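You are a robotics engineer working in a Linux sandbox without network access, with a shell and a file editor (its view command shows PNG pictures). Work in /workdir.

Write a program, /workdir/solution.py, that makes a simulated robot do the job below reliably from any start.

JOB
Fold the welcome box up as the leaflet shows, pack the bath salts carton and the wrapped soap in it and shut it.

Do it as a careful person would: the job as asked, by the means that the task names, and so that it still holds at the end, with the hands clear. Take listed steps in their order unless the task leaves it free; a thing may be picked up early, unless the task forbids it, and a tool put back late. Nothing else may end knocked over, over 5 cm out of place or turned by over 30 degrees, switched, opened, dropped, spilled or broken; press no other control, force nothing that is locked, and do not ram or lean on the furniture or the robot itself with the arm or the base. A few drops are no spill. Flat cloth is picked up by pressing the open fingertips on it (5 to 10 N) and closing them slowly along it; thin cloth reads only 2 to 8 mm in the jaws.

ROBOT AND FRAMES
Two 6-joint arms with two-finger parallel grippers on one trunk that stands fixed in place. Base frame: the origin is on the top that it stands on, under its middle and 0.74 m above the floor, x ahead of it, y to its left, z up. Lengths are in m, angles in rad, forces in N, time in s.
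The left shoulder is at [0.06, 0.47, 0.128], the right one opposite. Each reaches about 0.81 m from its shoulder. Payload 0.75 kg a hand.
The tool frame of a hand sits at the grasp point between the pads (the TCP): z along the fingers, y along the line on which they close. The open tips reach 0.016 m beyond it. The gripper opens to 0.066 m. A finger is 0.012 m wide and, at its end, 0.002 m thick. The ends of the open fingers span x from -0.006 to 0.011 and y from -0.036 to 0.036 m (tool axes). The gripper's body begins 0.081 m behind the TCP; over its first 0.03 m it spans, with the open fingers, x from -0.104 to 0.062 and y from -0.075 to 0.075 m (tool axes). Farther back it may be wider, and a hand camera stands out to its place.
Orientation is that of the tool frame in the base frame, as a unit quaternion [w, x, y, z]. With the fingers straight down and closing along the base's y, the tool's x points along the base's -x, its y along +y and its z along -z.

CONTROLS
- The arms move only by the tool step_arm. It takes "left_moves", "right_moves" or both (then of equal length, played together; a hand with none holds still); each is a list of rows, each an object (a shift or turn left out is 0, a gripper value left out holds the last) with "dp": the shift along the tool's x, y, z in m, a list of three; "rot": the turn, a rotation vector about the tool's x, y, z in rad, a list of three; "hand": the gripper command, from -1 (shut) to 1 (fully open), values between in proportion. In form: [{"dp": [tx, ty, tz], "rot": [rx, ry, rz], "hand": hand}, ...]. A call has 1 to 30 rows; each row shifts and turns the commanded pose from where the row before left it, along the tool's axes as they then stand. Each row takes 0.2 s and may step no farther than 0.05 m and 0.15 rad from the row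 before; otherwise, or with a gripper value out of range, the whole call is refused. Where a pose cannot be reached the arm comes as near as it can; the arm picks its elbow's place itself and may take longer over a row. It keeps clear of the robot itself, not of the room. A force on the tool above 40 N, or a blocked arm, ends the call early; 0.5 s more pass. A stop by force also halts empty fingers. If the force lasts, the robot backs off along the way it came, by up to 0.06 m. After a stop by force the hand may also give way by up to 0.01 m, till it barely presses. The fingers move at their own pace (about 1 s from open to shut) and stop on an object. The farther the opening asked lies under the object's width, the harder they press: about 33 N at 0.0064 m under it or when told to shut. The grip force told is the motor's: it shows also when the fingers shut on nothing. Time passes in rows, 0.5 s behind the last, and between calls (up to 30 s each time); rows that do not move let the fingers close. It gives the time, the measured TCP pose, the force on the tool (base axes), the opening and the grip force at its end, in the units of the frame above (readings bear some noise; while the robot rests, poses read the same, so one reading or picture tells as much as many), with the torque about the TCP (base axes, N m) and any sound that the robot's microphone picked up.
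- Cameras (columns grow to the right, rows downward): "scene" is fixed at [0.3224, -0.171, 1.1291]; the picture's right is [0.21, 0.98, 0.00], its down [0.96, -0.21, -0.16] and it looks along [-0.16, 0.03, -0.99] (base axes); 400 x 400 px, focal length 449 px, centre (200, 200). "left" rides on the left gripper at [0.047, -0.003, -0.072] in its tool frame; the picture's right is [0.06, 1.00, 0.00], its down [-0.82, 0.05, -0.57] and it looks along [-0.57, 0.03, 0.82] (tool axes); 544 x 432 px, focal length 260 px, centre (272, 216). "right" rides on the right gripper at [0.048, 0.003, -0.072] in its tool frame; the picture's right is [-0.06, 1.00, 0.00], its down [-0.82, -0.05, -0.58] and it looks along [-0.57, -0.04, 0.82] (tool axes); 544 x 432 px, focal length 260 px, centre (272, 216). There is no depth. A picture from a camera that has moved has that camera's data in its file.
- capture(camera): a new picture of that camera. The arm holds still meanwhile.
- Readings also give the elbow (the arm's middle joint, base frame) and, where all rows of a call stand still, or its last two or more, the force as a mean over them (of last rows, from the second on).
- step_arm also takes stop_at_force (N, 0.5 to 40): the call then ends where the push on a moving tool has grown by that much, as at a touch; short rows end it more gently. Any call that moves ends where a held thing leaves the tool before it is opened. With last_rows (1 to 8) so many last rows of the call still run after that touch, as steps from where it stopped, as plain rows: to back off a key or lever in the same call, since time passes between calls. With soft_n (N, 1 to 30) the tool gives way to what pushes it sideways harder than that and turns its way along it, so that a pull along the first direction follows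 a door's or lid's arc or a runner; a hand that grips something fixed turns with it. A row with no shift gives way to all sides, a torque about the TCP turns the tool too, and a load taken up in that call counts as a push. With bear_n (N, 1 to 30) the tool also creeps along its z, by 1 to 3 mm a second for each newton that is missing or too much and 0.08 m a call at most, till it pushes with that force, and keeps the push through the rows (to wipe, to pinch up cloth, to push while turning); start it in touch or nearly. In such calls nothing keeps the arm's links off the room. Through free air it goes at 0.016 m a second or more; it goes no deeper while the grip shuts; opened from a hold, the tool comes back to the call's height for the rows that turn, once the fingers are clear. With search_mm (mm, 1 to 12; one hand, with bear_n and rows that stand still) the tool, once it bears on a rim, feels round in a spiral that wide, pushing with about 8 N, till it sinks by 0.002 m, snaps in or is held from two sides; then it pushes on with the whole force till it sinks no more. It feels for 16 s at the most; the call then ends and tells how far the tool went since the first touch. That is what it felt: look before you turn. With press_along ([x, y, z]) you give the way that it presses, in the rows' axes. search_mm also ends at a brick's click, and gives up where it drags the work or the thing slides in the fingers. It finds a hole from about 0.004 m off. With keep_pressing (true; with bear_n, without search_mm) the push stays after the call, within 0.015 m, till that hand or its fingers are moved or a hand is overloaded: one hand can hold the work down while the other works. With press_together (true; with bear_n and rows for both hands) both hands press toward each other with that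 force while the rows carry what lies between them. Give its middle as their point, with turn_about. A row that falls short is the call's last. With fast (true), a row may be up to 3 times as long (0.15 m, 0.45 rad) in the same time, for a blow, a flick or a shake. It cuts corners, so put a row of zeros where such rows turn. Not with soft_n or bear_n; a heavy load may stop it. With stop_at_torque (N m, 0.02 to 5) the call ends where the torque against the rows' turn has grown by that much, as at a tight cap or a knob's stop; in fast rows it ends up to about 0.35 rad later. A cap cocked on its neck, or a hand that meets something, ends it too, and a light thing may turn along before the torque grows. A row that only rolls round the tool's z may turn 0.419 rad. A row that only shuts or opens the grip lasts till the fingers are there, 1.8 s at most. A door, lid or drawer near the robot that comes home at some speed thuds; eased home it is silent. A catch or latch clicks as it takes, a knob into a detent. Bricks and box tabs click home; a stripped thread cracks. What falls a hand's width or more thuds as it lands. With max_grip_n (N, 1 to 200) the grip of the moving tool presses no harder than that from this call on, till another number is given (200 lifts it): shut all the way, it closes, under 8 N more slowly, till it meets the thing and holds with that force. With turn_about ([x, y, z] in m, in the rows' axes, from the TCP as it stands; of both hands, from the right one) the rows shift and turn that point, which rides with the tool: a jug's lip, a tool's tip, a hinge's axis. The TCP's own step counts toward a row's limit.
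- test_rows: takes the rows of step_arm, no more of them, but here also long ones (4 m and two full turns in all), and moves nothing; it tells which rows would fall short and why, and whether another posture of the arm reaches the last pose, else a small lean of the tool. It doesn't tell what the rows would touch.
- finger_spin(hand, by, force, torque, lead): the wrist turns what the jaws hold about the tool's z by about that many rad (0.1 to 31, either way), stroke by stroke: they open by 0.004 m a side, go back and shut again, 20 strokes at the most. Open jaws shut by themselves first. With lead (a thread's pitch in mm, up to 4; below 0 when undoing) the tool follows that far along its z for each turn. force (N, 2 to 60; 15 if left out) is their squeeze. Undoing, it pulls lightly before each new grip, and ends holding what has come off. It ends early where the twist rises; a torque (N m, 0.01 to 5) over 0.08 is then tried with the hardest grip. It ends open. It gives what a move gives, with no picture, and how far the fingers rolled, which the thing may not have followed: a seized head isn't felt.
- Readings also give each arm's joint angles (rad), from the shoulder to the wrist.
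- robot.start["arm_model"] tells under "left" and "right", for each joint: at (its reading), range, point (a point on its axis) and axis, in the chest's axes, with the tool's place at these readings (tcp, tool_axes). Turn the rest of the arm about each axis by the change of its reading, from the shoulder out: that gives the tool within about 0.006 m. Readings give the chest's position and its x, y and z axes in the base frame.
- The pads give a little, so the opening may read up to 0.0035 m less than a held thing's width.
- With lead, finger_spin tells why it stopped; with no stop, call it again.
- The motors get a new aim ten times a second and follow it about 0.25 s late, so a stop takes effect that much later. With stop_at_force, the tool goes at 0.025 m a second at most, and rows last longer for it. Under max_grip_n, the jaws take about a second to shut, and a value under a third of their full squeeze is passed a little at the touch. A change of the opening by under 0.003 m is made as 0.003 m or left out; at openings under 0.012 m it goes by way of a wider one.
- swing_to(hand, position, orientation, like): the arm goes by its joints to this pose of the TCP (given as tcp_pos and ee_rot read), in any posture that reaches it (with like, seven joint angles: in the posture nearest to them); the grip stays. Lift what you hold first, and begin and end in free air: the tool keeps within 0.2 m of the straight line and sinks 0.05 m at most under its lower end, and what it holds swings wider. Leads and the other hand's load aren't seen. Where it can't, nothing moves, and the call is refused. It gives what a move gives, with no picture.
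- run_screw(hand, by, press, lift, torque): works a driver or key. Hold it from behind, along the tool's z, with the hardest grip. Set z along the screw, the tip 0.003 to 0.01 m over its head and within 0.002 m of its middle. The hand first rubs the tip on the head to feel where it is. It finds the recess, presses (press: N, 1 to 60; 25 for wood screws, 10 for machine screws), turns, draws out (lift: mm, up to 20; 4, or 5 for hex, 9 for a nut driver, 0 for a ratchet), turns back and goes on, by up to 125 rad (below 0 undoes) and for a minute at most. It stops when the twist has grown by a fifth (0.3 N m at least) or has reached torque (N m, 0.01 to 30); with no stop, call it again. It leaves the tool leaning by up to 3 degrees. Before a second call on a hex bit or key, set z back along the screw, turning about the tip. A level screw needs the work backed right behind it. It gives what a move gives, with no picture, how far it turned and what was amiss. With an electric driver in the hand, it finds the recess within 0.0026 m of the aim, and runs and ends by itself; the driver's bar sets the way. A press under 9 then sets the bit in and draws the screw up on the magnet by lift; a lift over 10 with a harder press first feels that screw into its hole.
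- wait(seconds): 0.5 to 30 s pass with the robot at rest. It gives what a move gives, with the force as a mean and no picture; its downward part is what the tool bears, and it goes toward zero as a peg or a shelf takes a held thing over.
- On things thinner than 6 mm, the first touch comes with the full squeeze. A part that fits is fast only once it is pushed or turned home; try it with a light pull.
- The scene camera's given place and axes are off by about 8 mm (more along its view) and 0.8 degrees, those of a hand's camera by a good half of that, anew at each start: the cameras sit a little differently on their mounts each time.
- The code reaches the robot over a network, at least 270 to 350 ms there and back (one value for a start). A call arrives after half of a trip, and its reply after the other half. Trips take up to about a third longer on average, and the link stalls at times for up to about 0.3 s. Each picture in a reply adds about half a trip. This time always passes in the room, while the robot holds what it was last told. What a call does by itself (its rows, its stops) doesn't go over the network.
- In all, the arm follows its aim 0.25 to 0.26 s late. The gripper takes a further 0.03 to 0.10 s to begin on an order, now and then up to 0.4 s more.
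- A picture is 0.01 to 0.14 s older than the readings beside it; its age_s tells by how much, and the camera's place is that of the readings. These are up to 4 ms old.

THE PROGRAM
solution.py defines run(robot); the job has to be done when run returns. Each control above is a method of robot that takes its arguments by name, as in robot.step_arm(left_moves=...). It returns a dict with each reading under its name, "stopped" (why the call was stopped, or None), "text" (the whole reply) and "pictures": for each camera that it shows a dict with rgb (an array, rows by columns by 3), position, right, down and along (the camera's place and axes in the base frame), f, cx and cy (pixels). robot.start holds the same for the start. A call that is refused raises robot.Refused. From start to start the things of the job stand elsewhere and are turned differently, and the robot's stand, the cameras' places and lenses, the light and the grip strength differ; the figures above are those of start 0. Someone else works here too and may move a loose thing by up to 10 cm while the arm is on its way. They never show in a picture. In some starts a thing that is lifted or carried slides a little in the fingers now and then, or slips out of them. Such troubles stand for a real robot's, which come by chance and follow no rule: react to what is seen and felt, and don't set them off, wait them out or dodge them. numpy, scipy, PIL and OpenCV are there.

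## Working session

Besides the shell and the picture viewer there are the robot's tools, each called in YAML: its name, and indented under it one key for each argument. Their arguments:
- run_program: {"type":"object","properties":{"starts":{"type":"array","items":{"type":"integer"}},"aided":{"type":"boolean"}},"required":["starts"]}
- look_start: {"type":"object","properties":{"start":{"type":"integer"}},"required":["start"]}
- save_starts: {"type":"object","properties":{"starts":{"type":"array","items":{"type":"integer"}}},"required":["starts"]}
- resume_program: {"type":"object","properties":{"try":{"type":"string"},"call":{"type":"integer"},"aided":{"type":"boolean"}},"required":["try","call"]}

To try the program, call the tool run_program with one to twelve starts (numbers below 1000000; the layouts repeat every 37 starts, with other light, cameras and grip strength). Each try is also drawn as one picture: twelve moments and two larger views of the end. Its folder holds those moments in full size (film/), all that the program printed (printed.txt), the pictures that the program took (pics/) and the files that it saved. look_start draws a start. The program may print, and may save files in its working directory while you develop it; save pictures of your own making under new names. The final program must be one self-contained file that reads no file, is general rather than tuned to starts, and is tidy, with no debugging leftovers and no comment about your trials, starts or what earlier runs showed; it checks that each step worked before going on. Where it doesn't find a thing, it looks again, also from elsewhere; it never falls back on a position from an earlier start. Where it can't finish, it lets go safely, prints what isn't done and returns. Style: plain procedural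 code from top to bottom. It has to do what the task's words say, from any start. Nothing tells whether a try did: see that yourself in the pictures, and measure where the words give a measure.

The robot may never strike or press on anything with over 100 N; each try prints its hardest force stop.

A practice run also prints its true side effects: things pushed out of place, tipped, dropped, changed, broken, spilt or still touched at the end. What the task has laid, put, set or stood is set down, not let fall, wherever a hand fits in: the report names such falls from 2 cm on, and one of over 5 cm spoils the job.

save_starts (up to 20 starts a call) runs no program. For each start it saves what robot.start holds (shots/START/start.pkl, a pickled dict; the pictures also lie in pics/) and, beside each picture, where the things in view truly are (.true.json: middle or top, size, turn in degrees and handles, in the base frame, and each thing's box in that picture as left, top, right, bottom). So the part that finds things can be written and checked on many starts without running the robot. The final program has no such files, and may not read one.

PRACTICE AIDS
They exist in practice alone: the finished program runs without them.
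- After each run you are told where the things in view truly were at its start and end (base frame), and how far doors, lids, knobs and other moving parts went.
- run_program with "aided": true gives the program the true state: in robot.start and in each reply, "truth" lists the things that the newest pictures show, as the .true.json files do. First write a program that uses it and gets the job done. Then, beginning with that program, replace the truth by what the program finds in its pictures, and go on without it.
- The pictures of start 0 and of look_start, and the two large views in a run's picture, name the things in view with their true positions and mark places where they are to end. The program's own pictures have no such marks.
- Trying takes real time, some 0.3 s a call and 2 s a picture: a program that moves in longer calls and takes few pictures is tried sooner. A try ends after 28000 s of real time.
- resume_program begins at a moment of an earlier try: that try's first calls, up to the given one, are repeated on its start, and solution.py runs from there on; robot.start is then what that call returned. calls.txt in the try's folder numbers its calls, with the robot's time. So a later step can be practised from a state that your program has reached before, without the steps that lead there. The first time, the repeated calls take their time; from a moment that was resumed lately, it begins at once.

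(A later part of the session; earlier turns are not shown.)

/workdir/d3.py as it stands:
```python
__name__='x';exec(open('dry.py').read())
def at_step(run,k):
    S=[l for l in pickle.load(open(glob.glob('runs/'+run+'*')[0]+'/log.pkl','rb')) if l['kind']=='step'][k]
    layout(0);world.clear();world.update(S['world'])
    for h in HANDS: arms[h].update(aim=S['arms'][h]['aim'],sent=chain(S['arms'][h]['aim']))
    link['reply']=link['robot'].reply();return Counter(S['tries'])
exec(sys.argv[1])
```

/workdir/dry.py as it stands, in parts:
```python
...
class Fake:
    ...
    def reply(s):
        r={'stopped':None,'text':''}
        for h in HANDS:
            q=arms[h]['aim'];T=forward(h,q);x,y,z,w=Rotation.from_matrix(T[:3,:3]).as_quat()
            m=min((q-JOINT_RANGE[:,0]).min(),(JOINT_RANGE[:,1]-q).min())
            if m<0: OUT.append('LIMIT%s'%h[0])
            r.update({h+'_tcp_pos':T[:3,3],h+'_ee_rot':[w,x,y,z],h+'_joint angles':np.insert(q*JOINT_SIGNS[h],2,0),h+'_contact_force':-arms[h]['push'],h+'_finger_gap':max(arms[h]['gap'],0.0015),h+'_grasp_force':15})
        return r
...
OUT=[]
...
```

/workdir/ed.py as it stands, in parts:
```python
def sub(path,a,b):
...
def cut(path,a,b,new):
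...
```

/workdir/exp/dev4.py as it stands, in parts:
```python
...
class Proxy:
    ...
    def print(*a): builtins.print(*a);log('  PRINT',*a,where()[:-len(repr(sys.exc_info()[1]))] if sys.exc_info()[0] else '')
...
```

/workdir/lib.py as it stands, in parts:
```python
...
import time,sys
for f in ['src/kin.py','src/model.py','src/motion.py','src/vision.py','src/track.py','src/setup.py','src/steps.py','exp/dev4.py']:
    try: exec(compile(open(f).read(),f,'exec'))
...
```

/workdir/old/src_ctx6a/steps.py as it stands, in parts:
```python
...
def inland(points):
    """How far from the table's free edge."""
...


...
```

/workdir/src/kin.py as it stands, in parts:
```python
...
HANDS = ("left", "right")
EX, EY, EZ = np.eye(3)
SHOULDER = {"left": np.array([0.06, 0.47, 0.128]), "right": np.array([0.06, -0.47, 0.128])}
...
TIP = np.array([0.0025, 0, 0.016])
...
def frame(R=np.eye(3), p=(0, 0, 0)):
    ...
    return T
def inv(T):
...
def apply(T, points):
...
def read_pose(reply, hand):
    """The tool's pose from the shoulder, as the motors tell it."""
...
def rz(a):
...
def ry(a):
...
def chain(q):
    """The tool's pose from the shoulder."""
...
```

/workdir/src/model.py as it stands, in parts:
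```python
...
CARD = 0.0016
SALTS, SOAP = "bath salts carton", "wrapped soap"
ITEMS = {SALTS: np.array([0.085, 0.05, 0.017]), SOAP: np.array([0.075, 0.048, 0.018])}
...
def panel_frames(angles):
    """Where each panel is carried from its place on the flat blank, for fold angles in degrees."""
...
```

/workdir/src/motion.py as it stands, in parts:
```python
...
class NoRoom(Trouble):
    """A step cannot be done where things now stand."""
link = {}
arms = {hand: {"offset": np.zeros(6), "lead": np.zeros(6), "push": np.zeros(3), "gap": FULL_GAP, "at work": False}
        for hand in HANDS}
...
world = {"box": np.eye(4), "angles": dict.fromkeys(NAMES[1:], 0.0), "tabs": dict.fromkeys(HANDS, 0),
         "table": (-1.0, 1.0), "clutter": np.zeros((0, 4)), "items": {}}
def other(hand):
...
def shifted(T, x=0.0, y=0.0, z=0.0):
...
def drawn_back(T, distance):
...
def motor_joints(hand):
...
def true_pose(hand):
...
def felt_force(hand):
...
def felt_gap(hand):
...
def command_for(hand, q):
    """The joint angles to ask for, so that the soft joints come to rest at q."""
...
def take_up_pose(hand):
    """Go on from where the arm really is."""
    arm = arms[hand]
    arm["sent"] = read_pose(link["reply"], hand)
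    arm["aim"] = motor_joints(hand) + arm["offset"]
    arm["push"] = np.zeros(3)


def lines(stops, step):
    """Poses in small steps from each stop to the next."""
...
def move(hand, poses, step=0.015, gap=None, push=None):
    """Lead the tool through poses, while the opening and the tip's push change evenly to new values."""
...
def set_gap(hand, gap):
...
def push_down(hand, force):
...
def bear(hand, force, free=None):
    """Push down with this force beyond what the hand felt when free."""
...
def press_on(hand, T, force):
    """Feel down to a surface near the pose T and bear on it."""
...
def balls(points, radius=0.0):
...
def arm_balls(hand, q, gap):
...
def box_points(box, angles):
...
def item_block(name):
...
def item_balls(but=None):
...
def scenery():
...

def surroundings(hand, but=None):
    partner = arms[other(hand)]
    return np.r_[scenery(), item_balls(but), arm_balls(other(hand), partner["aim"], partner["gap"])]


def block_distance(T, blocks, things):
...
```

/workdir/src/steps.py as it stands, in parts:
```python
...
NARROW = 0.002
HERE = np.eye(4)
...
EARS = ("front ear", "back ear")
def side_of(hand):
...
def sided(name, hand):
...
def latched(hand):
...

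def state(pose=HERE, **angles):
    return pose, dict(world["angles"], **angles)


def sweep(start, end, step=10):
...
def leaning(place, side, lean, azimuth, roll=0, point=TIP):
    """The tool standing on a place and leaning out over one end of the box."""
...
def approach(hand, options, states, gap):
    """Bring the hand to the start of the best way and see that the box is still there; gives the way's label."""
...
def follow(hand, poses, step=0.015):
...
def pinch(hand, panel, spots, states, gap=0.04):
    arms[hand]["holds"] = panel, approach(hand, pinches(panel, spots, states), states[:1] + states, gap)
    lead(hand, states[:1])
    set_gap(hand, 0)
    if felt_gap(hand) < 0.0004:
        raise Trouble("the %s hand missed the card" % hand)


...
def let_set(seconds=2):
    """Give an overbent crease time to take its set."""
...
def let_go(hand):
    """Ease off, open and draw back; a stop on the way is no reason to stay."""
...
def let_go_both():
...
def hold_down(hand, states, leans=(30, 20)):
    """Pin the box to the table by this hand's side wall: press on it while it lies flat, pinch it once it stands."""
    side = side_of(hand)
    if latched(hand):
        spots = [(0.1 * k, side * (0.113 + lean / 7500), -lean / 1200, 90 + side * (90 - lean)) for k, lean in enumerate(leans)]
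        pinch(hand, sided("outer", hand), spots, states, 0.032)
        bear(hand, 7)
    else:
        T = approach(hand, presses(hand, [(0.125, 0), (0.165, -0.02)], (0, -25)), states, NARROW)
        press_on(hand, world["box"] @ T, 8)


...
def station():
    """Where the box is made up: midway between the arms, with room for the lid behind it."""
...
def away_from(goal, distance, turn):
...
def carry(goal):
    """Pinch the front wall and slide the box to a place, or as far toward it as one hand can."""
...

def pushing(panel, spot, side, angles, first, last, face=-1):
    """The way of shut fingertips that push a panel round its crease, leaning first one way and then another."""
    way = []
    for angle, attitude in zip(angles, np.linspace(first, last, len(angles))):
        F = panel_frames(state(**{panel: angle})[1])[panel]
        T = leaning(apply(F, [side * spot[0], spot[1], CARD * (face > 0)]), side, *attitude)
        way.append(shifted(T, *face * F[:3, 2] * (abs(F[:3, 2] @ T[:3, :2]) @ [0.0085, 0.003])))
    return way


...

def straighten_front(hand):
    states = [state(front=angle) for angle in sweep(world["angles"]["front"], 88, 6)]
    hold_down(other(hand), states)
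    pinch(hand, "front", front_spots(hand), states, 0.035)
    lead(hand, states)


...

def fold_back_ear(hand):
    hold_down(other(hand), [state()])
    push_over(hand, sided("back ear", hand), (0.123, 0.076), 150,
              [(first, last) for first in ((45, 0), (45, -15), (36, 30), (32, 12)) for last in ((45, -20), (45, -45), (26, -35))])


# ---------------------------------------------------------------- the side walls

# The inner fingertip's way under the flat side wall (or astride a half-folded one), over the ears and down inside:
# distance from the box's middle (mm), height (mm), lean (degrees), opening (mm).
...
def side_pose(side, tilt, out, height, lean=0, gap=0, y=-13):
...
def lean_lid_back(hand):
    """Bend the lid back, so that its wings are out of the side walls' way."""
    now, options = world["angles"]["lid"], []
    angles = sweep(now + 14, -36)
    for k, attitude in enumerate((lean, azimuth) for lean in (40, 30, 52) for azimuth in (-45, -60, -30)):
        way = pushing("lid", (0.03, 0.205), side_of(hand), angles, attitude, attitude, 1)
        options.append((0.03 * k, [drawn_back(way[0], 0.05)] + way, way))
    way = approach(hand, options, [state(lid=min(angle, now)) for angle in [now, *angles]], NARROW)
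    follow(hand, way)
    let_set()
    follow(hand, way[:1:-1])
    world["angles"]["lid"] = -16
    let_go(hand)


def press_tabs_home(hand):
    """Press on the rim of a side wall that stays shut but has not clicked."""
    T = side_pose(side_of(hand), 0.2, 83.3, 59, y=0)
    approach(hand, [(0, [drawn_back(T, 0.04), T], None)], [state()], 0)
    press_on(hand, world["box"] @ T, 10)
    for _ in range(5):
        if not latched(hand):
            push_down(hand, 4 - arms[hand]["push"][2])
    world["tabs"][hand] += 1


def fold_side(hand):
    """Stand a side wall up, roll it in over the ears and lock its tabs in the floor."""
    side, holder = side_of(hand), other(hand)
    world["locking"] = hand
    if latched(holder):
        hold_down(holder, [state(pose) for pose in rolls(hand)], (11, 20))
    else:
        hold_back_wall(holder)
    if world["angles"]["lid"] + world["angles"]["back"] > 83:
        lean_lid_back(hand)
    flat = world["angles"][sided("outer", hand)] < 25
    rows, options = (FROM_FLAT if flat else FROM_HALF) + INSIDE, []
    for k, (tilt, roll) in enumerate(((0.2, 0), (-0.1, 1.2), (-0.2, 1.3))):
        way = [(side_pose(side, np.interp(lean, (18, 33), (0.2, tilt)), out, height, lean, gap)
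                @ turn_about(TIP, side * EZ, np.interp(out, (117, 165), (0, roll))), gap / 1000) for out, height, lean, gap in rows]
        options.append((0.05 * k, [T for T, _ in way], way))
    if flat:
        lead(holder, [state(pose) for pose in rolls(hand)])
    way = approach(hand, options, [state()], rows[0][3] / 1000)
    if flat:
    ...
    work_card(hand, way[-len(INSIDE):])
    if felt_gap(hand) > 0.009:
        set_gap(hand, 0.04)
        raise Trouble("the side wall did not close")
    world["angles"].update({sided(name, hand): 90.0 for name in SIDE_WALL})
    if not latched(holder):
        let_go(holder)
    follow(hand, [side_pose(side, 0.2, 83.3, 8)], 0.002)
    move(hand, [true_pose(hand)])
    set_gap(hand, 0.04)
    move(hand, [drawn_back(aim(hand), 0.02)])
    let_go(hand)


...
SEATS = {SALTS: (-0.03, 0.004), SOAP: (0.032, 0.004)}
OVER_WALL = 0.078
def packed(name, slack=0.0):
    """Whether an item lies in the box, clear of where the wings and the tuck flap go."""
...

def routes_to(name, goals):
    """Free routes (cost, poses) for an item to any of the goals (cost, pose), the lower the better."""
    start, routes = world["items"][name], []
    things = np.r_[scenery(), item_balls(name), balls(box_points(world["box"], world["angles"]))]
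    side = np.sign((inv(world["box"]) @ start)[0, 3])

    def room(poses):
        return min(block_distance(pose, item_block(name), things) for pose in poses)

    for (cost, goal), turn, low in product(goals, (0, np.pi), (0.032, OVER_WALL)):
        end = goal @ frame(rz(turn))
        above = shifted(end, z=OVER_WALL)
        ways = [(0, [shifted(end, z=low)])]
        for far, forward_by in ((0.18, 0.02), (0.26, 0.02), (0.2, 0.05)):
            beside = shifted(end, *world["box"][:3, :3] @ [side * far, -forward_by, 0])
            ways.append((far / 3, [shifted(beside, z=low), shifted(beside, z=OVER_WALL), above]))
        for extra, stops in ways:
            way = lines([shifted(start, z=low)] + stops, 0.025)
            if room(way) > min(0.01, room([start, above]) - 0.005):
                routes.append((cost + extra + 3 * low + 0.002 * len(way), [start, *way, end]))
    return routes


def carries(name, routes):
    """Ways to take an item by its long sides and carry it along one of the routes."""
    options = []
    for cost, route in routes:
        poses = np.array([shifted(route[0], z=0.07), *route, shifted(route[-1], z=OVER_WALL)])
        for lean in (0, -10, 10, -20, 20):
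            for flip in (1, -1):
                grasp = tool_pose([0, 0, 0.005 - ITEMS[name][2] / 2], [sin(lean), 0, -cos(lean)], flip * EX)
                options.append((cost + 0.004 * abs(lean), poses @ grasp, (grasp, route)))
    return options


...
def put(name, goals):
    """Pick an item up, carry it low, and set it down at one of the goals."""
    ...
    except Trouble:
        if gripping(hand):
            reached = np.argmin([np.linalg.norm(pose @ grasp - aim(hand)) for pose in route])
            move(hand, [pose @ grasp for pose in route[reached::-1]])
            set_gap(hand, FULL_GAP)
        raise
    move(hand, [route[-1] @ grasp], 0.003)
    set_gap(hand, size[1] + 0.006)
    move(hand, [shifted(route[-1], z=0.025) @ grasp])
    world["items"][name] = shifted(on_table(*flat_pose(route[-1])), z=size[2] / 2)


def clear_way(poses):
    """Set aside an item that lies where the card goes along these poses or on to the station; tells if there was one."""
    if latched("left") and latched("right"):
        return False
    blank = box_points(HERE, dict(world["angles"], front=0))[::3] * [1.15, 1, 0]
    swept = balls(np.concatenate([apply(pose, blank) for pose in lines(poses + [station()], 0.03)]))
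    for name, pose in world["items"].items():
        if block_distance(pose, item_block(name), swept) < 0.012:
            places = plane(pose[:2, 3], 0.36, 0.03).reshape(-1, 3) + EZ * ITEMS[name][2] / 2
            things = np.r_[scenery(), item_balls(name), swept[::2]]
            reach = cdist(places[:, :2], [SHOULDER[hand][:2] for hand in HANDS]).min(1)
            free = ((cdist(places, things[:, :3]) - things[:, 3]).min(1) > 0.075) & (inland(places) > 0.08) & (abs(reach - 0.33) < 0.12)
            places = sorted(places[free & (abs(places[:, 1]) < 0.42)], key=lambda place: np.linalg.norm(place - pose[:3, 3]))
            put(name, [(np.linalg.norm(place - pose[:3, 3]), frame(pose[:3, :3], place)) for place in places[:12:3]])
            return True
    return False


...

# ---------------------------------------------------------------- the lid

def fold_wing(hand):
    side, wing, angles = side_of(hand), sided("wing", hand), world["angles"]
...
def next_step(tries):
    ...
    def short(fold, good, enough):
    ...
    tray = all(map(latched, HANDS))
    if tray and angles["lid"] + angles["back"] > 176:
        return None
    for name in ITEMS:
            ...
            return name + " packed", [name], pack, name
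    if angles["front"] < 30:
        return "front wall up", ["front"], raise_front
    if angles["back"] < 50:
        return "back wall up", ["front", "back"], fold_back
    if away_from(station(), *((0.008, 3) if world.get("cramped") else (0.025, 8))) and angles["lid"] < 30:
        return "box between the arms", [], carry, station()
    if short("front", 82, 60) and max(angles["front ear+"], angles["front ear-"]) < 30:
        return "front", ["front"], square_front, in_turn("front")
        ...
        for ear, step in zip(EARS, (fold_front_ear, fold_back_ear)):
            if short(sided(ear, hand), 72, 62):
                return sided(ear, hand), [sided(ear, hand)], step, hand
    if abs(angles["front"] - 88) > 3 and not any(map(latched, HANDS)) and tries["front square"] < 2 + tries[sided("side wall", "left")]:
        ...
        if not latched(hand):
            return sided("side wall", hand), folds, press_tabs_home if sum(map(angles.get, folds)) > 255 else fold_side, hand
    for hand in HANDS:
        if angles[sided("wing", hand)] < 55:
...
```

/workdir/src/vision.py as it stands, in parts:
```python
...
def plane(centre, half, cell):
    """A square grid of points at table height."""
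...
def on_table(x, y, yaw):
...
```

```bash
cd /workdir && cp -r src old/src_ctx9a
cat > e1.py <<'E'
from ed import *
M='src/motion.py';S='src/steps.py'
sub(M,'''    """Go on from where the arm really is."""
    arm = arms[hand]
    arm["sent"] = read_pose(link["reply"], hand)
    arm["aim"] = motor_joints(hand) + arm["offset"]
    arm["push"] = np.zeros(3)
''','''    """Go on from where the arm really is; a stop also sets the other arm's command to its reading."""
    arm = arms[hand]
    arm["aim"] = motor_joints(hand) + arm["offset"]
    arm["push"] = np.zeros(3)
    arm["sent"] = chain(command_for(hand, arm["aim"]))
    if link["reply"].get("stopped"):
        arms[other(hand)]["sent"] = read_pose(link["reply"], other(hand))
''')
sub(S,'''    set_gap(hand, 0)
    if felt_gap(hand) < 0.0004:
''','''    shut, least = (0.0025, 0.0042) if panel.startswith("outer") else (0, 0.0004)
    set_gap(hand, shut)
    if felt_gap(hand) < least:
''')
sub(S,'''        bear(hand, 7)
    else:
''','''        bear(hand, 7)
    elif begun(hand):
        raise NoRoom("the %s hand has nothing to hold the box by" % hand)
    else:
''')
sub(S,'''def state(pose=HERE''','''def begun(hand):
    return world["angles"][sided("outer", hand)] > 25


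def state(pose=HERE''')
sub(S,'''    flat = world["angles"][sided("outer", hand)] < 25
''','''    flat = not begun(hand)
''')
cut(S,'def pushing(','def straighten_front','''def pushing(panel, side, angles, first, last, face=-1):
    """The way of shut fingertips that push a panel round its crease, from a first to a last touch (x, y, lean, azimuth)."""
    way = []
    for angle, (x, y, lean, azimuth) in zip(angles, np.linspace(first, last, len(angles))):
        F = panel_frames(state(**{panel: angle})[1])[panel]
        T = leaning(apply(F, [side * x, y, CARD * (face > 0)]), side, lean, azimuth)
        T = shifted(T, *face * F[:3, 2] * (abs(F[:3, 2] @ T[:3, :2]) @ [0.0085, 0.003]))
        way.append(shifted(T, z=max(0.013 - apply(T, TIP)[2], 0)))
    return way


def push_over(hand, panel, bend, touches, behind=0.0, farther=()):
    """Push a panel well past square, and farther until it resists, so that it springs back to about square."""
    side, now = side_of(hand), world["angles"][panel]
    angles, options = sweep(now - 24, bend, 8), []
    for k, (first, last) in enumerate(touches):
        way = pushing(panel, side, angles, first, last)
        back = [T for T, angle in zip(way, angles) if angle > 64][::-1]
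        way.insert(0, shifted(way[0], y=behind))
        options.append((0.03 * k, [drawn_back(way[0], 0.05)] + way, (way, back, last)))
    way, back, last = approach(hand, options, [state(**{panel: max(angle, now)}) for angle in [now, now, *angles]], NARROW)
    follow(hand, way, 0.025)
    free = felt_force(hand)[2]
    for T in pushing(panel, side, farther, last, last):
        if felt_force(hand)[2] - free < 9:
            follow(hand, [T])
    let_set(3)
    follow(hand, back, 0.025)
    world["angles"][panel] = 88
    let_go(hand)


def square_front(hand):
    touches = [((0.035, -0.102, *first), (0.035, -0.102, *last))
               for first in ((45, -50), (45, -30), (36, -60)) for last in ((30, -10), (22, -10))]
    hold_down(other(hand), [state(), state(front=150)])
    push_over(hand, "front", 144, touches, farther=range(146, 165, 2))
    world["angles"].update({sided("front ear", each): -9 for each in HANDS})


''')
cut(S,'def fold_back_ear(','''

# ---------------------------------------------------------------- the side walls''','''def fold_back_ear(hand):
    touches = [((0.121, 0.088, *first), (0.123, 0.076, *last))
               for first in ((45, 0), (45, -12), (38, 10)) for last in ((45, -20), (45, -45), (26, -35))]
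    hold_down(other(hand), [state()])
    push_over(hand, sided("back ear", hand), 150, touches, behind=0.022)
''')
cut(S,'def press_tabs_home(','def fold_side','''def press_till_click(hand, most):
    for more in np.arange(3, most + 1, 3) - arms[hand]["push"][2]:
        if not latched(hand):
            push_down(hand, more)


def press_tabs_home(hand):
    """Press on the rim of a side wall that stays shut but has not clicked."""
    T = side_pose(side_of(hand), 0.2, 83.3, 59, y=0)
    world["pressed"] = True
    approach(hand, [(0, [drawn_back(T, 0.04), T], None)], [state()], 0)
    press_on(hand, world["box"] @ T, 10)
    press_till_click(hand, 21)
    world["tabs"][hand] += 0.7  # tabs that stay silent under three such presses are home already


''')
sub(S,'''    world["locking"] = hand
''','''    world.update(locking=hand, pressed=False)
''')
sub(S,'''    move(hand, [true_pose(hand)])
''','''    press_till_click(hand, 12)
    move(hand, [true_pose(hand)], push=np.zeros(3))
''')
sub(S,'''    if angles["front"] < 30:
        return "front wall up", ["front"], raise_front
    if angles["back"] < 50:
''','''    ears_flat = max(angles[sided(ear, hand)] for ear in EARS for hand in HANDS) < 30
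    if angles["front"] < 30 and ears_flat:
        return "front wall up", ["front"], raise_front
    if angles["back"] < 50 and ears_flat:
''')
sub(S,'''and max(angles["front ear+"], angles["front ear-"]) < 30:''','''and ears_flat:''')
sub(S,'''            if short(sided(ear, hand), 72, 62):
''','''            if short(sided(ear, hand), 72, 62) and all(latched(each) or not begun(each) for each in HANDS):
''')
sub(S,'''            return sided("side wall", hand), folds, press_tabs_home if sum(map(angles.get, folds)) > 255 else fold_side, hand
''','''            standing = angles[folds[0]] > 83 and not world.get("pressed")
            return sided("side wall", hand), folds, press_tabs_home if standing else fold_side, hand
''')
E
cat ed.py; python3 e1.py; cat lib.py | head -20; python3 d3.py "
for run in ('069_start144','069_start130'):
    steps=[l for l in pickle.load(open(glob.glob('runs/'+run+'*')[0]+'/log.pkl','rb')) if l['kind']=='step']
    for k in [k for k,l in enumerate(steps) if 'soap packed' in l['tag']][:2]:
        t=at_step(run,k);name=SOAP;print(run,k,flat_pose(world['box']),flat_pose(inv(world['box'])@world['items'][name]),{k:round(v) for k,v in world['angles'].items() if k in('lid','back','wing+','wing-','tuck')})
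        x,y=SEATS[name]
        seats = [world['box'] @ frame(ry(-np.sign(at) * 0.08) @ rz(np.pi / 2), (at, y, CARD + ITEMS[name][2] / 2 + 0.002)) for at in (x, -x)]
        goal=max(seats, key=lambda seat: min(block_distance(seat, item_block(name), item_balls(name)), 0.008))
        R=routes_to(name,[(0,goal)]);print(' routes',len(R),'salts',flat_pose(inv(world['box'])@world['items'][SALTS]))
        card=box_points(HERE, world['angles']);lid = balls(apply(world['box'], card[card[:, 2] > 0.062] * [1.2, 1, 1]))
        for hand in HANDS: rest(hand)
        for hand in HANDS:
            print(' ',hand,[len(r[1]) for r in R]);why(hand,carries(name,R),[(world['box'],world['angles'])],ITEMS[name][1],box=np.eye(4),things=np.r_[surroundings(hand,name),lid])
"
```

```text
def sub(path,a,b):
    s=open(path).read();assert s.count(a)>=1,(path,a);open(path,'w').write(s.replace(a,b,1))
def cut(path,a,b,new):
    s=open(path).read();i=s.index(a);j=s.index(b,i+1) if b else len(s);open(path,'w').write(s[:i]+new+s[j:])
from data import *
import time,sys
for f in ['src/kin.py','src/model.py','src/motion.py','src/vision.py','src/track.py','src/setup.py','src/steps.py','exp/dev4.py']:
    try: exec(compile(open(f).read(),f,'exec'))
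    except FileNotFoundError: pass
log=print
def pics(run): return [l for l in pickle.load(open(glob.glob('runs/'+run)[0]+'/log.pkl','rb')) if l['kind']=='pic']
def restore(l,cal=None):
    cal=cal or l
    for h in HANDS:
        arms[h].update(l['arms'][h]);arms[h]['offset']=cal['arms'][h]['offset'];arms[h]['lens']=cal['arms'][h]['lens']
        bases[h]=cal['bases'][h] if 'bases' in cal else frame(p=SHOULDER[h])
    mounts.update(cal['mounts']);link['reply']=l['r'];world.update(pickle.loads(pickle.dumps(l['world'])))
    v=make_view(l['cam'],dict(l['pic'],rgb=cv2.imdecode(l['pic']['rgb'],1)));v['truth']={t['name'].replace('welcome box ',''):t for t in l['truth'] or []};return v
069_start144 19 [ 0.192 -0.002 -1.558] [-0.241  0.157  2.263] {'back': 87, 'lid': -2, 'tuck': 0, 'wing+': 0, 'wing-': 0}
 routes 12 salts [-0.03   0.004  1.571]
  left [21, 23, 23, 20, 22, 22, 38, 41, 39, 37, 40, 38]
    opt 10 room 0.45 things -1@23 card -1@23 [-1.3 -0.3  1.2 -0.   0.9  1.8] [-0.7  0.6  2.4  0.   1.3  2. ]
    opt 40 room 0.45 things -1@22 card -1@22 [-1.3 -0.3  1.2 -0.   0.9  1.8] [-0.7  0.6  2.3  0.   1.3  2. ]
    opt 50 room 0.58 things -1@22 card -1@22 [-1.3 -0.1  1.2 -0.   0.9  1.8] [-0.7  0.6  2.1  0.   1.3  1.8]
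    opt 19 room 0.37 things -1@23 card -1@23 [-1.4 -0.3  1.3  0.4  0.8 -1.9] [-0.9  0.6  2.5  0.5  1.2 -1.6]
  right [21, 23, 23, 20, 22, 22, 38, 41, 39, 37, 40, 38]
    opt 9 room -0.25 things -27@1 card -22@1 [ 1.2  0.4  0.2 -0.4  1.1  0.5] [ 1.5  1.3  1.6 -0.2  1.9  1.6]
    opt 9 room -0.25 things -27@1 card -22@1 [ 1.2  0.4  0.2  2.7 -1.9 -2.6] [ 1.5  1.3  1.6  3.  -1.1 -1.5]
    opt 19 room -0.25 things -27@1 card -22@1 [ 1.2  0.4  0.2 -0.4  1.1  0.5] [ 1.5  1.3  1.6 -0.2  1.9  1.6]
    opt 19 room -0.25 things -27@1 card -22@1 [ 1.2  0.4  0.2  2.7 -1.9 -2.6] [ 1.5  1.3  1.6  3.  -1.1 -1.5]
069_start144 20 [ 0.189 -0.099 -1.569] [-0.34   0.157  2.274] {'back': 91, 'lid': -7, 'tuck': 0, 'wing+': 0, 'wing-': 0}
 routes 12 salts [-0.03   0.004  1.571]
  left [24, 25, 25, 23, 24, 24, 38, 41, 39, 37, 40, 38]
    opt 0 room -0.25 things -3@24 card -3@24 [-1.4  0.1  0.2 -0.   0.9  1.8] [-0.7  1.2  2.   0.   1.8  1.8]
    opt 0 room -0.25 things -3@24 card -3@24 [-1.4  0.1  0.2 -3.2 -1.8 -1.4] [-0.7  1.2  2.  -3.1 -0.9 -1.3]
    opt 1 room -0.25 things -16@19 card -15@19 [-1.3  0.1  0.2 -0.   0.9 -1.4] [-0.7  1.2  2.   0.   1.8 -1.3]
    opt 1 room -0.25 things -16@19 card -15@19 [-1.3  0.1  0.2 -3.2 -1.8  1.8] [-0.7  1.2  2.  -3.1 -0.9  1.9]
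  right [24, 25, 25, 23, 24, 24, 38, 41, 39, 37, 40, 38]
    opt 4 room -0.25 things -14@1 card -6@1 [ 1.2  0.1  0.2 -0.2  1.  -2.6] [ 1.4  1.3  2.  -0.1  1.7 -1.7]
    opt 4 room -0.25 things -14@1 card -6@1 [ 1.2  0.1  0.2  2.9 -1.7  0.5] [ 1.4  1.3  2.   3.1 -1.   1.5]
    opt 5 room -0.25 things -16@1 card -15@24 [ 1.2  0.1  0.2 -0.2  1.   0.5] [ 1.4  1.3  2.  -0.1  1.7  1.4]
    opt 5 room -0.25 things -16@1 card -15@24 [ 1.2  0.1  0.2  2.9 -1.7 -2.6] [ 1.4  1.3  2.   3.1 -1.  -1.7]
069_start130 15 [ 0.272 -0.009  1.543] [-0.217  0.153  1.891] {'back': 88, 'lid': -6, 'tuck': 0, 'wing+': 0, 'wing-': 0}
 routes 12 salts [-0.029  0.004 -1.56 ]
  left [21, 23, 23, 20, 22, 22, 42, 45, 43, 41, 44, 42]
    opt 95 room -0.25 things -15@31 card -12@31 [-1.4  0.5  0.2 -0.2  1.2 -1.3] [-1.2  1.2  1.4  0.2  1.9  1.4]
    opt 105 room -0.25 things -18@23 card -14@33 [-1.4  0.5  0.2 -0.2  1.2 -1.3] [-1.2  1.2  1.4  0.2  1.9  1.4]
    opt 91 room -0.25 things -19@29 card -13@27 [-1.5  0.6  0.2  0.   1.3 -1.2] [-1.1  1.2  1.3  0.   1.9  1.4]
    opt 90 room -0.25 things -20@2 card -20@3 [-1.5  0.6  0.2 -3.1 -1.9 -1.2] [-1.2  1.2  1.3 -3.1 -1.3  1.4]
  right [21, 23, 23, 20, 22, 22, 42, 45, 43, 41, 44, 42]
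    opt 48 room 0.37 things -0@22 card 22@1 [ 0.6 -0.1  0.8  0.3  1.   0.5] [1.1 0.8 2.3 0.3 1.6 1.1]
    opt 48 room 0.17 things -0@22 card 22@1 [ 0.6 -0.1  0.8 -2.9 -1.6 -2.6] [ 1.1  0.8  2.3 -2.8 -1.  -2.1]
    opt 44 room 0.06 things -0@22 card 14@22 [ 0.7 -0.2  1.  -3.  -1.5 -2.5] [ 1.2  0.8  2.3 -2.9 -0.9 -2. ]
    opt 44 room 0.47 things -0@22 card 14@22 [ 0.7 -0.2  1.   0.2  0.9  0.6] [1.2 0.8 2.3 0.2 1.5 1.1]
069_start130 16 [0.261 0.1   1.576] [-0.321  0.15   1.858] {'back': 88, 'lid': -5, 'tuck': 0, 'wing+': 0, 'wing-': 0}
 routes 12 salts [-0.029  0.004 -1.56 ]
  left [23, 24, 24, 22, 23, 23, 42, 45, 43, 41, 44, 42]
    opt 2 room -0.25 things -15@9 card -11@10 [-1.5  0.2  0.2  0.2  1.  -1.8] [-1.1  1.2  1.9  0.2  1.8 -1.2]
    opt 2 room -0.25 things -15@9 card -11@10 [-1.5  0.2  0.2 -3.  -1.8  1.3] [-1.1  1.2  1.9 -2.9 -1.   1.9]
    opt 3 room -0.25 things -13@9 card -10@21 [-1.5  0.2  0.2  0.2  1.   1.3] [-1.2  1.2  1.9  0.2  1.8  1.9]
    opt 3 room -0.25 things -13@9 card -10@21 [-1.5  0.2  0.2 -3.  -1.8 -1.8] [-1.2  1.2  1.9 -2.9 -1.  -1.2]
  right [23, 24, 24, 22, 23, 23, 42, 45, 43, 41, 44, 42]
    opt 0 room -0.25 things -6@23 card -6@23 [ 1.1 -0.2  0.2  0.   0.8  1. ] [1.4 1.2 2.4 0.  1.8 1.2]
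    opt 0 room -0.25 things -6@23 card -6@23 [ 1.1 -0.2  0.2 -3.1 -1.8 -2.1] [ 1.4  1.2  2.4 -3.1 -0.8 -1.9]
    opt 4 room -0.25 things 1@23 card 1@23 [ 1.  -0.2  0.2  0.2  0.9  0.8] [1.2 1.2 2.3 0.2 1.8 1.2]
    opt 4 room -0.25 things 1@23 card 1@23 [ 1.  -0.2  0.2 -3.  -1.8 -2.3] [ 1.2  1.2  2.3 -2.9 -0.9 -1.9]
```

```bash
cd /workdir && cat > e2.py <<'E'
from ed import *
S='src/steps.py'
sub(S,'''        above = shifted(end, z=OVER_WALL)
        ways = [(0, [shifted(end, z=low)])]
''','''        above = lifted(end, OVER_WALL)
        ways = [(0, [lifted(end, low)])]
''')
sub(S,'''def routes_to(name, goals):''','''def lifted(pose, height):
    """Higher up, and a little away from the lid."""
    return shifted(pose, *world["box"][:3, :3] @ [0, -0.1 * height, height])


def routes_to(name, goals):''')
sub(S,'''*route, shifted(route[-1], z=OVER_WALL)])''','''*route, lifted(route[-1], OVER_WALL)])''')
sub(S,'''    move(hand, [shifted(route[-1], z=0.025) @ grasp])
''','''    move(hand, [lifted(route[-1], OVER_WALL) @ grasp])
    arms[hand]["at work"] = False
''')
cut(S,'def clear_way(','''

# ---------------------------------------------------------------- the lid''','''def set_aside(name, near, kept_clear):
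    """Lay an item down within easy reach, close to a pose and away from the given balls."""
    places = plane(near[:2, 3], 0.36, 0.03).reshape(-1, 3) + EZ * ITEMS[name][2] / 2
    things = np.r_[scenery(), item_balls(name), kept_clear]
    reach = cdist(places[:, :2], [SHOULDER[hand][:2] for hand in HANDS]).min(1)
    free = (cdist(places, things[:, :3]) - things[:, 3]).min(1) > 0.075
    free &= (inland(places) > 0.08) & (abs(reach - 0.33) < 0.12) & (abs(places[:, 1]) < 0.42)
    goals = [(np.linalg.norm(place - near[:3, 3]), frame(near[:3, :3], place)) for place in places[free]]
    put(name, sorted(goals, key=lambda goal: goal[0])[:12:3])


def clear_way(poses):
    """Set aside an item that lies where the card goes along these poses or on to the station; tells if there was one."""
    if all(map(latched, HANDS)):
        return False
    blank = box_points(HERE, dict(world["angles"], front=0))[::3] * [1.15, 1, 0]
    swept = balls(np.concatenate([apply(pose, blank) for pose in lines(poses + [station()], 0.03)]))
    for name, pose in world["items"].items():
        if block_distance(pose, item_block(name), swept) < 0.012:
            set_aside(name, pose, swept[::2])
            return True
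    return False


def free_item(name):
    """Make room round an item that the box hems in: lean the lid back, or move the box away and fetch the item out."""
    hand = HANDS[int(world["items"][name][1, 3] < 0)]
    if world["angles"]["lid"] + world["angles"]["back"] > 81:
        hold_down(other(hand), [state()])
        lean_lid_back(hand)
    elif not away_from(station(), 0.05, 15):
        carry(station() @ frame(p=(-0.1 * side_of(hand), 0, 0)))
    else:
        set_aside(name, station() @ on_table(0.22 * side_of(hand), 0, np.pi / 2), balls(box_points(station(), world["angles"])))
        carry(station())


def pack(name):
    """Lay an item at a free end of the box."""
    x, y = SEATS[name]
    seats = [world["box"] @ frame(ry(-np.sign(at) * 0.08) @ rz(np.pi / 2), (at, y, CARD + ITEMS[name][2] / 2 + 0.002)) for at in (x, -x)]
    try:
        put(name, [(0, max(seats, key=lambda seat: min(block_distance(seat, item_block(name), item_balls(name)), 0.008)))])
    except NoRoom:
        free_item(name)
''')
E
python3 e2.py; cat > pk.py <<'E'
import sys;run,k=sys.argv[1],int(sys.argv[2]);sys.argv=['x','pass'];exec(open('d3.py').read())
rng=np.random.default_rng(1)
def attempt(place):
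    t=at_step(run,k);OUT.clear()
    if place is not None: world['items'][SOAP]=world['box']@shifted(on_table(*place),z=0.009)
    if block_distance(world['items'][SOAP],item_block(SOAP),np.r_[scenery(),balls(box_points(world['box'],world['angles']))])<0.005 or inland(world['items'][SOAP][:3,3])<0.03: return None
    for n in range(5):
        try: pack(SOAP)
        except Trouble as e: return 'FAIL%d %s'%(n,e)
        let_go_both()
        if packed(SOAP): return 'ok%d'%n
    return 'loop'
print('as is',attempt(None),flush=True)
for i in range(36):
    p=(rng.uniform(-0.36,-0.03),rng.uniform(-0.14,0.3),rng.uniform(0,3.14));t=time.time();r=attempt(p)
    if r: print(np.round(p,2),r,'%.0fs'%(time.time()-t),flush=True)
E
(timeout 560 python3 pk.py 069_start144 19 > v/pkA.txt 2>&1 &); timeout 560 python3 pk.py 069_start130 15 > v/pkB.txt 2>&1; sleep 5; paste v/pkA.txt v/pkB.txt | column -t -s$'\t'
```

```text
bash: column: command not found
```

```bash
cd /workdir && paste v/pkA.txt v/pkB.txt | expand -t 70
```

```text
Traceback (most recent call last):                                    Traceback (most recent call last):
  File "/workdir/pk.py", line 13, in <module>                           File "/workdir/pk.py", line 13, in <module>
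    print('as is',attempt(None),flush=True)                               print('as is',attempt(None),flush=True)
                  ~~~~~~~^^^^^^                                                         ~~~~~~~^^^^^^
  File "/workdir/pk.py", line 4, in attempt                             File "/workdir/pk.py", line 4, in attempt
    t=at_step(run,k);OUT.clear()                                          t=at_step(run,k);OUT.clear()
  File "<string>", line 3, in at_step                                   File "<string>", line 3, in at_step
TypeError: can only concatenate str (not "function") to str           TypeError: can only concatenate str (not "function") to str
```

```bash
cd /workdir && sed -i 's/run,k=sys/RUN,KK=sys/;s/at_step(run,k)/at_step(RUN,KK)/' pk.py; (timeout 560 python3 pk.py 069_start144 19 > v/pkA.txt 2>&1 &); timeout 560 python3 pk.py 069_start130 15 > v/pkB.txt 2>&1; sleep 15; paste v/pkA.txt v/pkB.txt | expand -t 70
```

```text
as is FAIL0 the right hand missed the card                            as is FAIL0 the left hand missed the card
[-0.35  0.19  1.69] ok0 3s                                            [-0.19  0.28  0.45] FAIL0 the left hand missed the card 2s
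[-0.21 -0.08  1.27] ok0 4s                                            [-0.25  0.21  0.95] FAIL0 the left hand missed the card 3s
[-0.29 -0.02  2.36] ok0 4s                                            [-0.29 -0.02  2.36] FAIL0 the left hand missed the card 4s
[-0.27  0.07  3.08] FAIL0 the right hand missed the card 3s           [-0.27  0.07  3.08] FAIL0 the left hand missed the card 3s
[-0.04  0.18  1.7 ] FAIL0 the right hand missed the card 1s           [-0.04  0.18  1.7 ] FAIL0 the left hand missed the card 1s
[-0.27 -0.07  3.05] ok0 3s                                            [-0.27 -0.07  3.05] FAIL0 the left hand missed the card 5s
[-0.19 -0.09  1.96] ok0 3s                                            [-0.1   0.13  2.88] FAIL0 the left hand missed the card 0s
[-0.1   0.13  2.88] FAIL0 the right hand missed the card 1s           [-0.35  0.09  1.44] FAIL0 the left hand missed the card 3s
[-0.35  0.09  1.44] ok0 3s                                            [-0.16 -0.03  2.64] FAIL0 the left hand missed the card 3s
[-0.34  0.14  2.68] ok0 3s                                            [-0.19  0.08  2.36] FAIL0 the left hand missed the card 2s
[-0.16 -0.03  2.64] ok0 4s                                            [-0.31  0.22  2.15] FAIL0 the left hand missed the card 2s
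[-0.19  0.08  2.36] FAIL0 the right hand missed the card 2s           [-0.12  0.23  0.89] FAIL0 the left hand missed the card 1s
[-0.31  0.22  2.15] FAIL0 the right hand missed the card 1s           [-0.29  0.14  2.53] FAIL0 the left hand missed the card 2s
[-0.3  -0.1   2.69] ok0 3s                                            [-0.09  0.25  2.07] FAIL0 the left hand missed the card 1s
[-0.08  0.25  1.48] FAIL0 the right hand missed the card 1s           [-0.28  0.2   0.66] FAIL0 the left hand missed the card 3s
[-0.27 -0.14  2.03] ok0 4s                                            [-0.31  0.03  0.99] FAIL0 the left hand missed the card 4s
[-0.12  0.23  0.89] FAIL0 the right hand missed the card 1s           [-0.13 -0.06  1.24] FAIL0 the left hand missed the card 3s
[-0.29  0.14  2.53] ok0 3s                                            [-0.36 -0.02  1.32] FAIL0 the left hand missed the card 4s
[-0.35  0.16  2.89] ok0 3s                                            [-0.33  0.14  1.19] FAIL0 the left hand missed the card 4s
[-0.09  0.25  2.07] FAIL0 the right hand missed the card 1s           [-0.12  0.15  1.35] FAIL0 the left hand missed the card 1s
[-0.09 -0.11  2.59] FAIL0 the right hand missed the card 2s           [-0.07  0.14  2.54] FAIL0 the left hand missed the card 0s
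[-0.31  0.03  0.99] ok0 3s                                            [-0.25  0.1   0.62] FAIL0 the left hand missed the card 3s
[-0.13 -0.06  1.24] ok0 3s                                            
[-0.33  0.14  1.19] ok0 2s                                            
[-0.12  0.15  1.35] FAIL0 the right hand missed the card 1s           
[-0.07  0.14  2.54] FAIL0 the right hand missed the card 0s           
[-0.25  0.1   0.62] ok0 3s                                            
```

```bash
cd /workdir && sed -i "s/h+'_finger_gap':max(arms\[h\]\['gap'\],0.0015)/h+'_finger_gap':0.006 if arms[h]['gap']==0.0025 else max(arms[h]['gap'],0.0015)/" dry.py && python3 d3.py "
for RUN,k,hand in (('069_start144',19,'left'),('069_start130',15,'right')):
        t=at_step(RUN,k);name=SOAP
        x,y=SEATS[name]
        seats = [world['box'] @ frame(ry(-np.sign(at) * 0.08) @ rz(np.pi / 2), (at, y, CARD + ITEMS[name][2] / 2 + 0.002)) for at in (x, -x)]
        goal=max(seats, key=lambda seat: min(block_distance(seat, item_block(name), item_balls(name)), 0.008))
        R=routes_to(name,[(0,goal)])
        card=box_points(HERE, world['angles']);lid = balls(apply(world['box'], card[card[:, 2] > 0.062] * [1.2, 1, 1]))
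        for h in HANDS: rest(h)
        far=np.array([[9,9,9.]]);out=[]
        for i,(c,poses,lab) in enumerate(carries(name,R)):
            for Q,room in joint_paths(hand,poses):
                if room>0:
                    cs=[np.array([clearance(hand,q,0.048,th,far,True) for q in Q]) for th in (scenery(),item_balls(name),lid,surroundings(hand,name))]
                    out.append((min(c.min() for c in cs),i,len(Q),round(room,2),['%.0f@%d'%(c.min()*1e3,c.argmin()) for c in cs]))
        for o in sorted(out,reverse=True)[:12]: print(o[1:])
        print()
"
```

```text
(50, 24, 0.58, ['25@1', '2@22', '-1@22', '2@22'])
(40, 24, 0.45, ['25@1', '2@22', '-1@22', '2@22'])
(10, 25, 0.45, ['25@1', '2@23', '-1@23', '2@23'])
(116, 40, 0.41, ['17@1', '1@38', '-1@38', '1@38'])
(106, 42, 0.29, ['17@1', '1@40', '-1@40', '1@40'])
(96, 39, 0.48, ['17@1', '1@37', '-1@37', '1@37'])
(86, 41, 0.29, ['17@1', '1@39', '-1@39', '1@39'])
(76, 43, 0.29, ['17@1', '1@41', '-1@41', '1@41'])
(66, 40, 0.3, ['17@1', '1@38', '-1@38', '1@38'])
(59, 24, 0.6, ['22@1', '1@22', '-1@22', '1@22'])
(59, 24, 0.27, ['22@1', '1@22', '-1@22', '1@22'])
(49, 24, 0.37, ['22@1', '1@22', '-1@22', '1@22'])

(48, 24, 0.33, ['22@1', '-0@22', '1@4', '-0@22'])
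(48, 24, 0.17, ['22@1', '-0@22', '1@4', '-0@22'])
(44, 24, 0.06, ['23@1', '-0@22', '10@5', '-0@22'])
(44, 24, 0.47, ['23@1', '-0@22', '10@5', '-0@22'])
(49, 24, 0.35, ['22@1', '-0@22', '1@22', '-0@22'])
(116, 44, 0.26, ['22@1', '-0@42', '1@42', '-0@42'])
(106, 46, 0.19, ['22@1', '-0@44', '1@44', '-0@44'])
(96, 43, 0.27, ['22@1', '-0@41', '1@41', '-0@41'])
(86, 45, 0.26, ['22@1', '-0@43', '1@43', '-0@43'])
(76, 47, 0.19, ['22@1', '-0@45', '1@45', '-0@45'])
(66, 44, 0.27, ['22@1', '-0@42', '1@42', '-0@42'])
(49, 24, 0.17, ['22@1', '-0@22', '1@22', '-0@22'])
```

```bash
cd /workdir && cat > e3.py <<'E'
from ed import *
S='src/steps.py';M='src/motion.py'
sub(S,'for lean in (0, -10, 10, -20, 20):','for lean in (0, -5, 5, -12, 12, -20, 20):')
sub(M,'''def surroundings(hand, but=None):
    partner = arms[other(hand)]
    return np.r_[scenery(), item_balls(but), arm_balls(other(hand), partner["aim"], partner["gap"])]
''','''def surroundings(hand, but=None):
    partner, items = arms[other(hand)], item_balls(but)
    outside = (abs(apply(inv(world["box"]), items[:, :3])[:, :2]) > [0.08, 0.056]).any(1)
    return np.r_[scenery(), items[outside | (world["angles"]["back"] < 50)], arm_balls(other(hand), partner["aim"], partner["gap"])]
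''')
E
python3 e3.py;  (timeout 560 python3 pk.py 069_start144 19 > v/pkA.txt 2>&1 &); timeout 560 python3 pk.py 069_start130 15 > v/pkB.txt 2>&1; sleep 15; paste v/pkA.txt v/pkB.txt | expand -t 80
```

```text
Traceback (most recent call last):                                              as is ok0
  File "src/steps.py", line 704, in pack                                        [-0.19  0.28  0.45] ok0 2s
    put(name, [(0, max(seats, key=lambda seat: min(block_distance(seat, item_block(name), item_balls(name)), 0.008)))])                                         [-0.25  0.21  0.95] ok0 2s
  File "src/steps.py", line 633, in put                                         [-0.27  0.07  3.08] ok0 2s
    raise NoRoom("no room to pick up the %s" % name)                            Traceback (most recent call last):
x.NoRoom: no room to pick up the wrapped soap                                     File "src/steps.py", line 704, in pack
                                                                                    put(name, [(0, max(seats, key=lambda seat: min(block_distance(seat, item_block(name), item_balls(name)), 0.008)))])
During handling of the above exception, another exception occurred:                 ~~~^^^^^^^^^^^^^^^^^^^^^^^^^^^^^^^^^^^^^^^^^^^^^^^^^^^^^^^^^^^^^^^^^^^^^^^^^^^^^^^^^^^^^^^^^^^^^^^^^^^^^^^^^^^^^^^^
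                                                                                  File "src/steps.py", line 633, in put
Traceback (most recent call last):                                                  raise NoRoom("no room to pick up the %s" % name)
  File "/workdir/pk.py", line 13, in <module>                                   x.NoRoom: no room to pick up the wrapped soap
    print('as is',attempt(None),flush=True)                                     
  File "/workdir/pk.py", line 8, in attempt                                     
    try: pack(SOAP)                                                             Traceback (most recent call last):
  File "src/steps.py", line 706, in pack                                            p=(rng.uniform(-0.36,-0.03),rng.uniform(-0.14,0.3),rng.uniform(0,3.14));t=time.time();r=attempt(p)
    free_item(name)                                                                                                                                                         ~~~~~~~^^^
  File "src/steps.py", line 691, in free_item                                       try: pack(SOAP)
    lean_lid_back(hand)                                                                  ~~~~^^^^^^
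  File "src/steps.py", line 492, in lean_lid_back                                   free_item(name)
    way = pushing("lid", (0.03, 0.205), side_of(hand), angles, attitude, attitude, 1)                                                                               ~~~~~~~~~^^^^^^
TypeError: pushing() takes from 5 to 6 positional arguments but 7 were given      File "src/steps.py", line 691, in free_item
                                                                                    lean_lid_back(hand)
                                                                                    ~~~~~~~~~~~~~^^^^^^
                                                                                  File "src/steps.py", line 492, in lean_lid_back
                                                                                    way = pushing("lid", (0.03, 0.205), side_of(hand), angles, attitude, attitude, 1)
                                                                                TypeError: pushing() takes from 5 to 6 positional arguments but 7 were given
```

```bash
cd /workdir && cat > e4.py <<'E'
from ed import *
S='src/steps.py'
sub(S,'''    for k, attitude in enumerate((lean, azimuth) for lean in (40, 30, 52) for azimuth in (-45, -60, -30)):
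        way = pushing("lid", (0.03, 0.205), side_of(hand), angles, attitude, attitude, 1)
''','''    for k, touch in enumerate(product([0.03], [0.205], (40, 30, 52), (-45, -60, -30))):
        way = pushing("lid", side_of(hand), angles, touch, touch, 1)
''')
E
python3 e4.py; python3 d3.py "
for RUN,k,hand in (('069_start144',19,'left'),):
        t=at_step(RUN,k);name=SOAP
        x,y=SEATS[name]
        seats = [world['box'] @ frame(ry(-np.sign(at) * 0.08) @ rz(np.pi / 2), (at, y, CARD + ITEMS[name][2] / 2 + 0.002)) for at in (x, -x)]
        goal=max(seats, key=lambda seat: min(block_distance(seat, item_block(name), item_balls(name)), 0.008))
        R=routes_to(name,[(0,goal)])
        card=box_points(HERE, world['angles']);lid = balls(apply(world['box'], card[card[:, 2] > 0.062] * [1.2, 1, 1]))
        for h in HANDS: rest(h)
        for i,(c,poses,lab) in list(enumerate(carries(name,R)))[:14]+list(enumerate(carries(name,R)))[84:98]:
            T=poses[-2];print(i,[round(r,2) for Q,r in joint_paths(hand,poses)],[round(block_distance(T,b[None],lid)*1e3) for b in hand_blocks(0.048)],round(block_distance(T,hand_blocks(0.048),scenery())*1e3))
"
```

```text
0 [0.58, -0.13] [60, 60, -1, 40, 35, 60, 52, 42, 36, 35, 60, 55, 43, 36, 34] 56
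1 [0.58, -0.13] [-1, -2, 60, 35, 30, 60, 53, 41, 32, 29, 60, 51, 39, 32, 30] 60
2 [0.57, 0.0] [60, 60, -4, 31, 24, 60, 51, 39, 31, 29, 60, 54, 40, 31, 28] 60
3 [0.56, 0.0] [11, -9, 60, 26, 19, 60, 52, 38, 27, 23, 60, 49, 36, 27, 24] 60
4 [0.6, -0.02] [60, 60, 6, 48, 46, 60, 54, 46, 40, 40, 60, 57, 47, 41, 40] 43
5 [0.59, -0.02] [-13, 9, 60, 44, 41, 60, 55, 44, 37, 35, 60, 52, 43, 36, 35] 60
6 [0.53, 0.12] [60, 56, -4, 16, -2, 60, 49, 35, 24, 18, 60, 53, 37, 23, 16] 60
7 [0.52, 0.12] [24, -9, 56, 11, -7, 60, 52, 35, 19, 11, 60, 48, 32, 20, 13] 59
8 [0.61, 0.11] [60, 60, 18, 60, 60, 60, 57, 51, 46, 49, 60, 59, 52, 47, 48] 28
9 [0.61, 0.11] [-16, 25, 60, 56, 57, 60, 57, 49, 43, 44, 60, 55, 48, 42, 44] 60
10 [0.48, 0.25] [60, 35, -4, 0, -29, 60, 49, 31, 15, 5, 60, 52, 34, 15, 5] 60
11 [0.47, 0.25] [38, 3, 40, -4, -29, 60, 51, 33, 12, 1, 60, 48, 29, 11, 0] 42
12 [0.6, 0.27] [60, 60, 31, 60, 60, 60, 60, 56, 53, 59, 60, 60, 58, 53, 58] 11
13 [0.61, 0.27] [-1, 44, 60, 60, 60, 60, 60, 55, 49, 54, 60, 58, 53, 49, 54] 60
84 [0.58, -1.41] [-1, -2, 60, 35, 30, 60, 53, 41, 32, 29, 60, 51, 39, 32, 30] 60
85 [-1.42, -0.15] [60, 60, -1, 40, 35, 60, 52, 42, 36, 35, 60, 55, 43, 36, 34] 56
86 [0.59, -1.47] [-13, 9, 60, 44, 41, 60, 55, 44, 37, 35, 60, 52, 43, 36, 35] 60
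87 [-1.48, -0.17] [60, 60, 6, 48, 46, 60, 54, 46, 40, 40, 60, 57, 47, 41, 40] 43
88 [0.56, -1.35] [11, -9, 60, 26, 19, 60, 52, 38, 27, 23, 60, 49, 36, 27, 24] 60
89 [-1.36, -0.23] [60, 60, -4, 31, 24, 60, 51, 39, 31, 29, 60, 54, 40, 31, 28] 60
90 [0.49, -1.61] [-16, 25, 60, 56, 57, 60, 57, 49, 43, 44, 60, 55, 48, 42, 44] 60
91 [-1.63, -0.35] [60, 60, 18, 60, 60, 60, 57, 51, 46, 49, 60, 59, 52, 47, 48] 28
92 [0.52, -1.29] [24, -9, 56, 11, -7, 60, 52, 35, 19, 11, 60, 48, 32, 20, 13] 59
93 [-1.3, -0.35] [60, 56, -4, 16, -2, 60, 49, 35, 24, 18, 60, 53, 37, 23, 16] 60
94 [0.3, -1.84] [-1, 44, 60, 60, 60, 60, 60, 55, 49, 54, 60, 58, 53, 49, 54] 60
95 [-1.86, -0.55] [60, 60, 31, 60, 60, 60, 60, 56, 53, 59, 60, 60, 58, 53, 58] 11
96 [0.47, -1.23] [38, 3, 40, -4, -29, 60, 51, 33, 12, 1, 60, 48, 29, 11, 0] 42
97 [-1.23, -0.47] [60, 35, -4, 0, -29, 60, 49, 31, 15, 5, 60, 52, 34, 15, 5] 60
```

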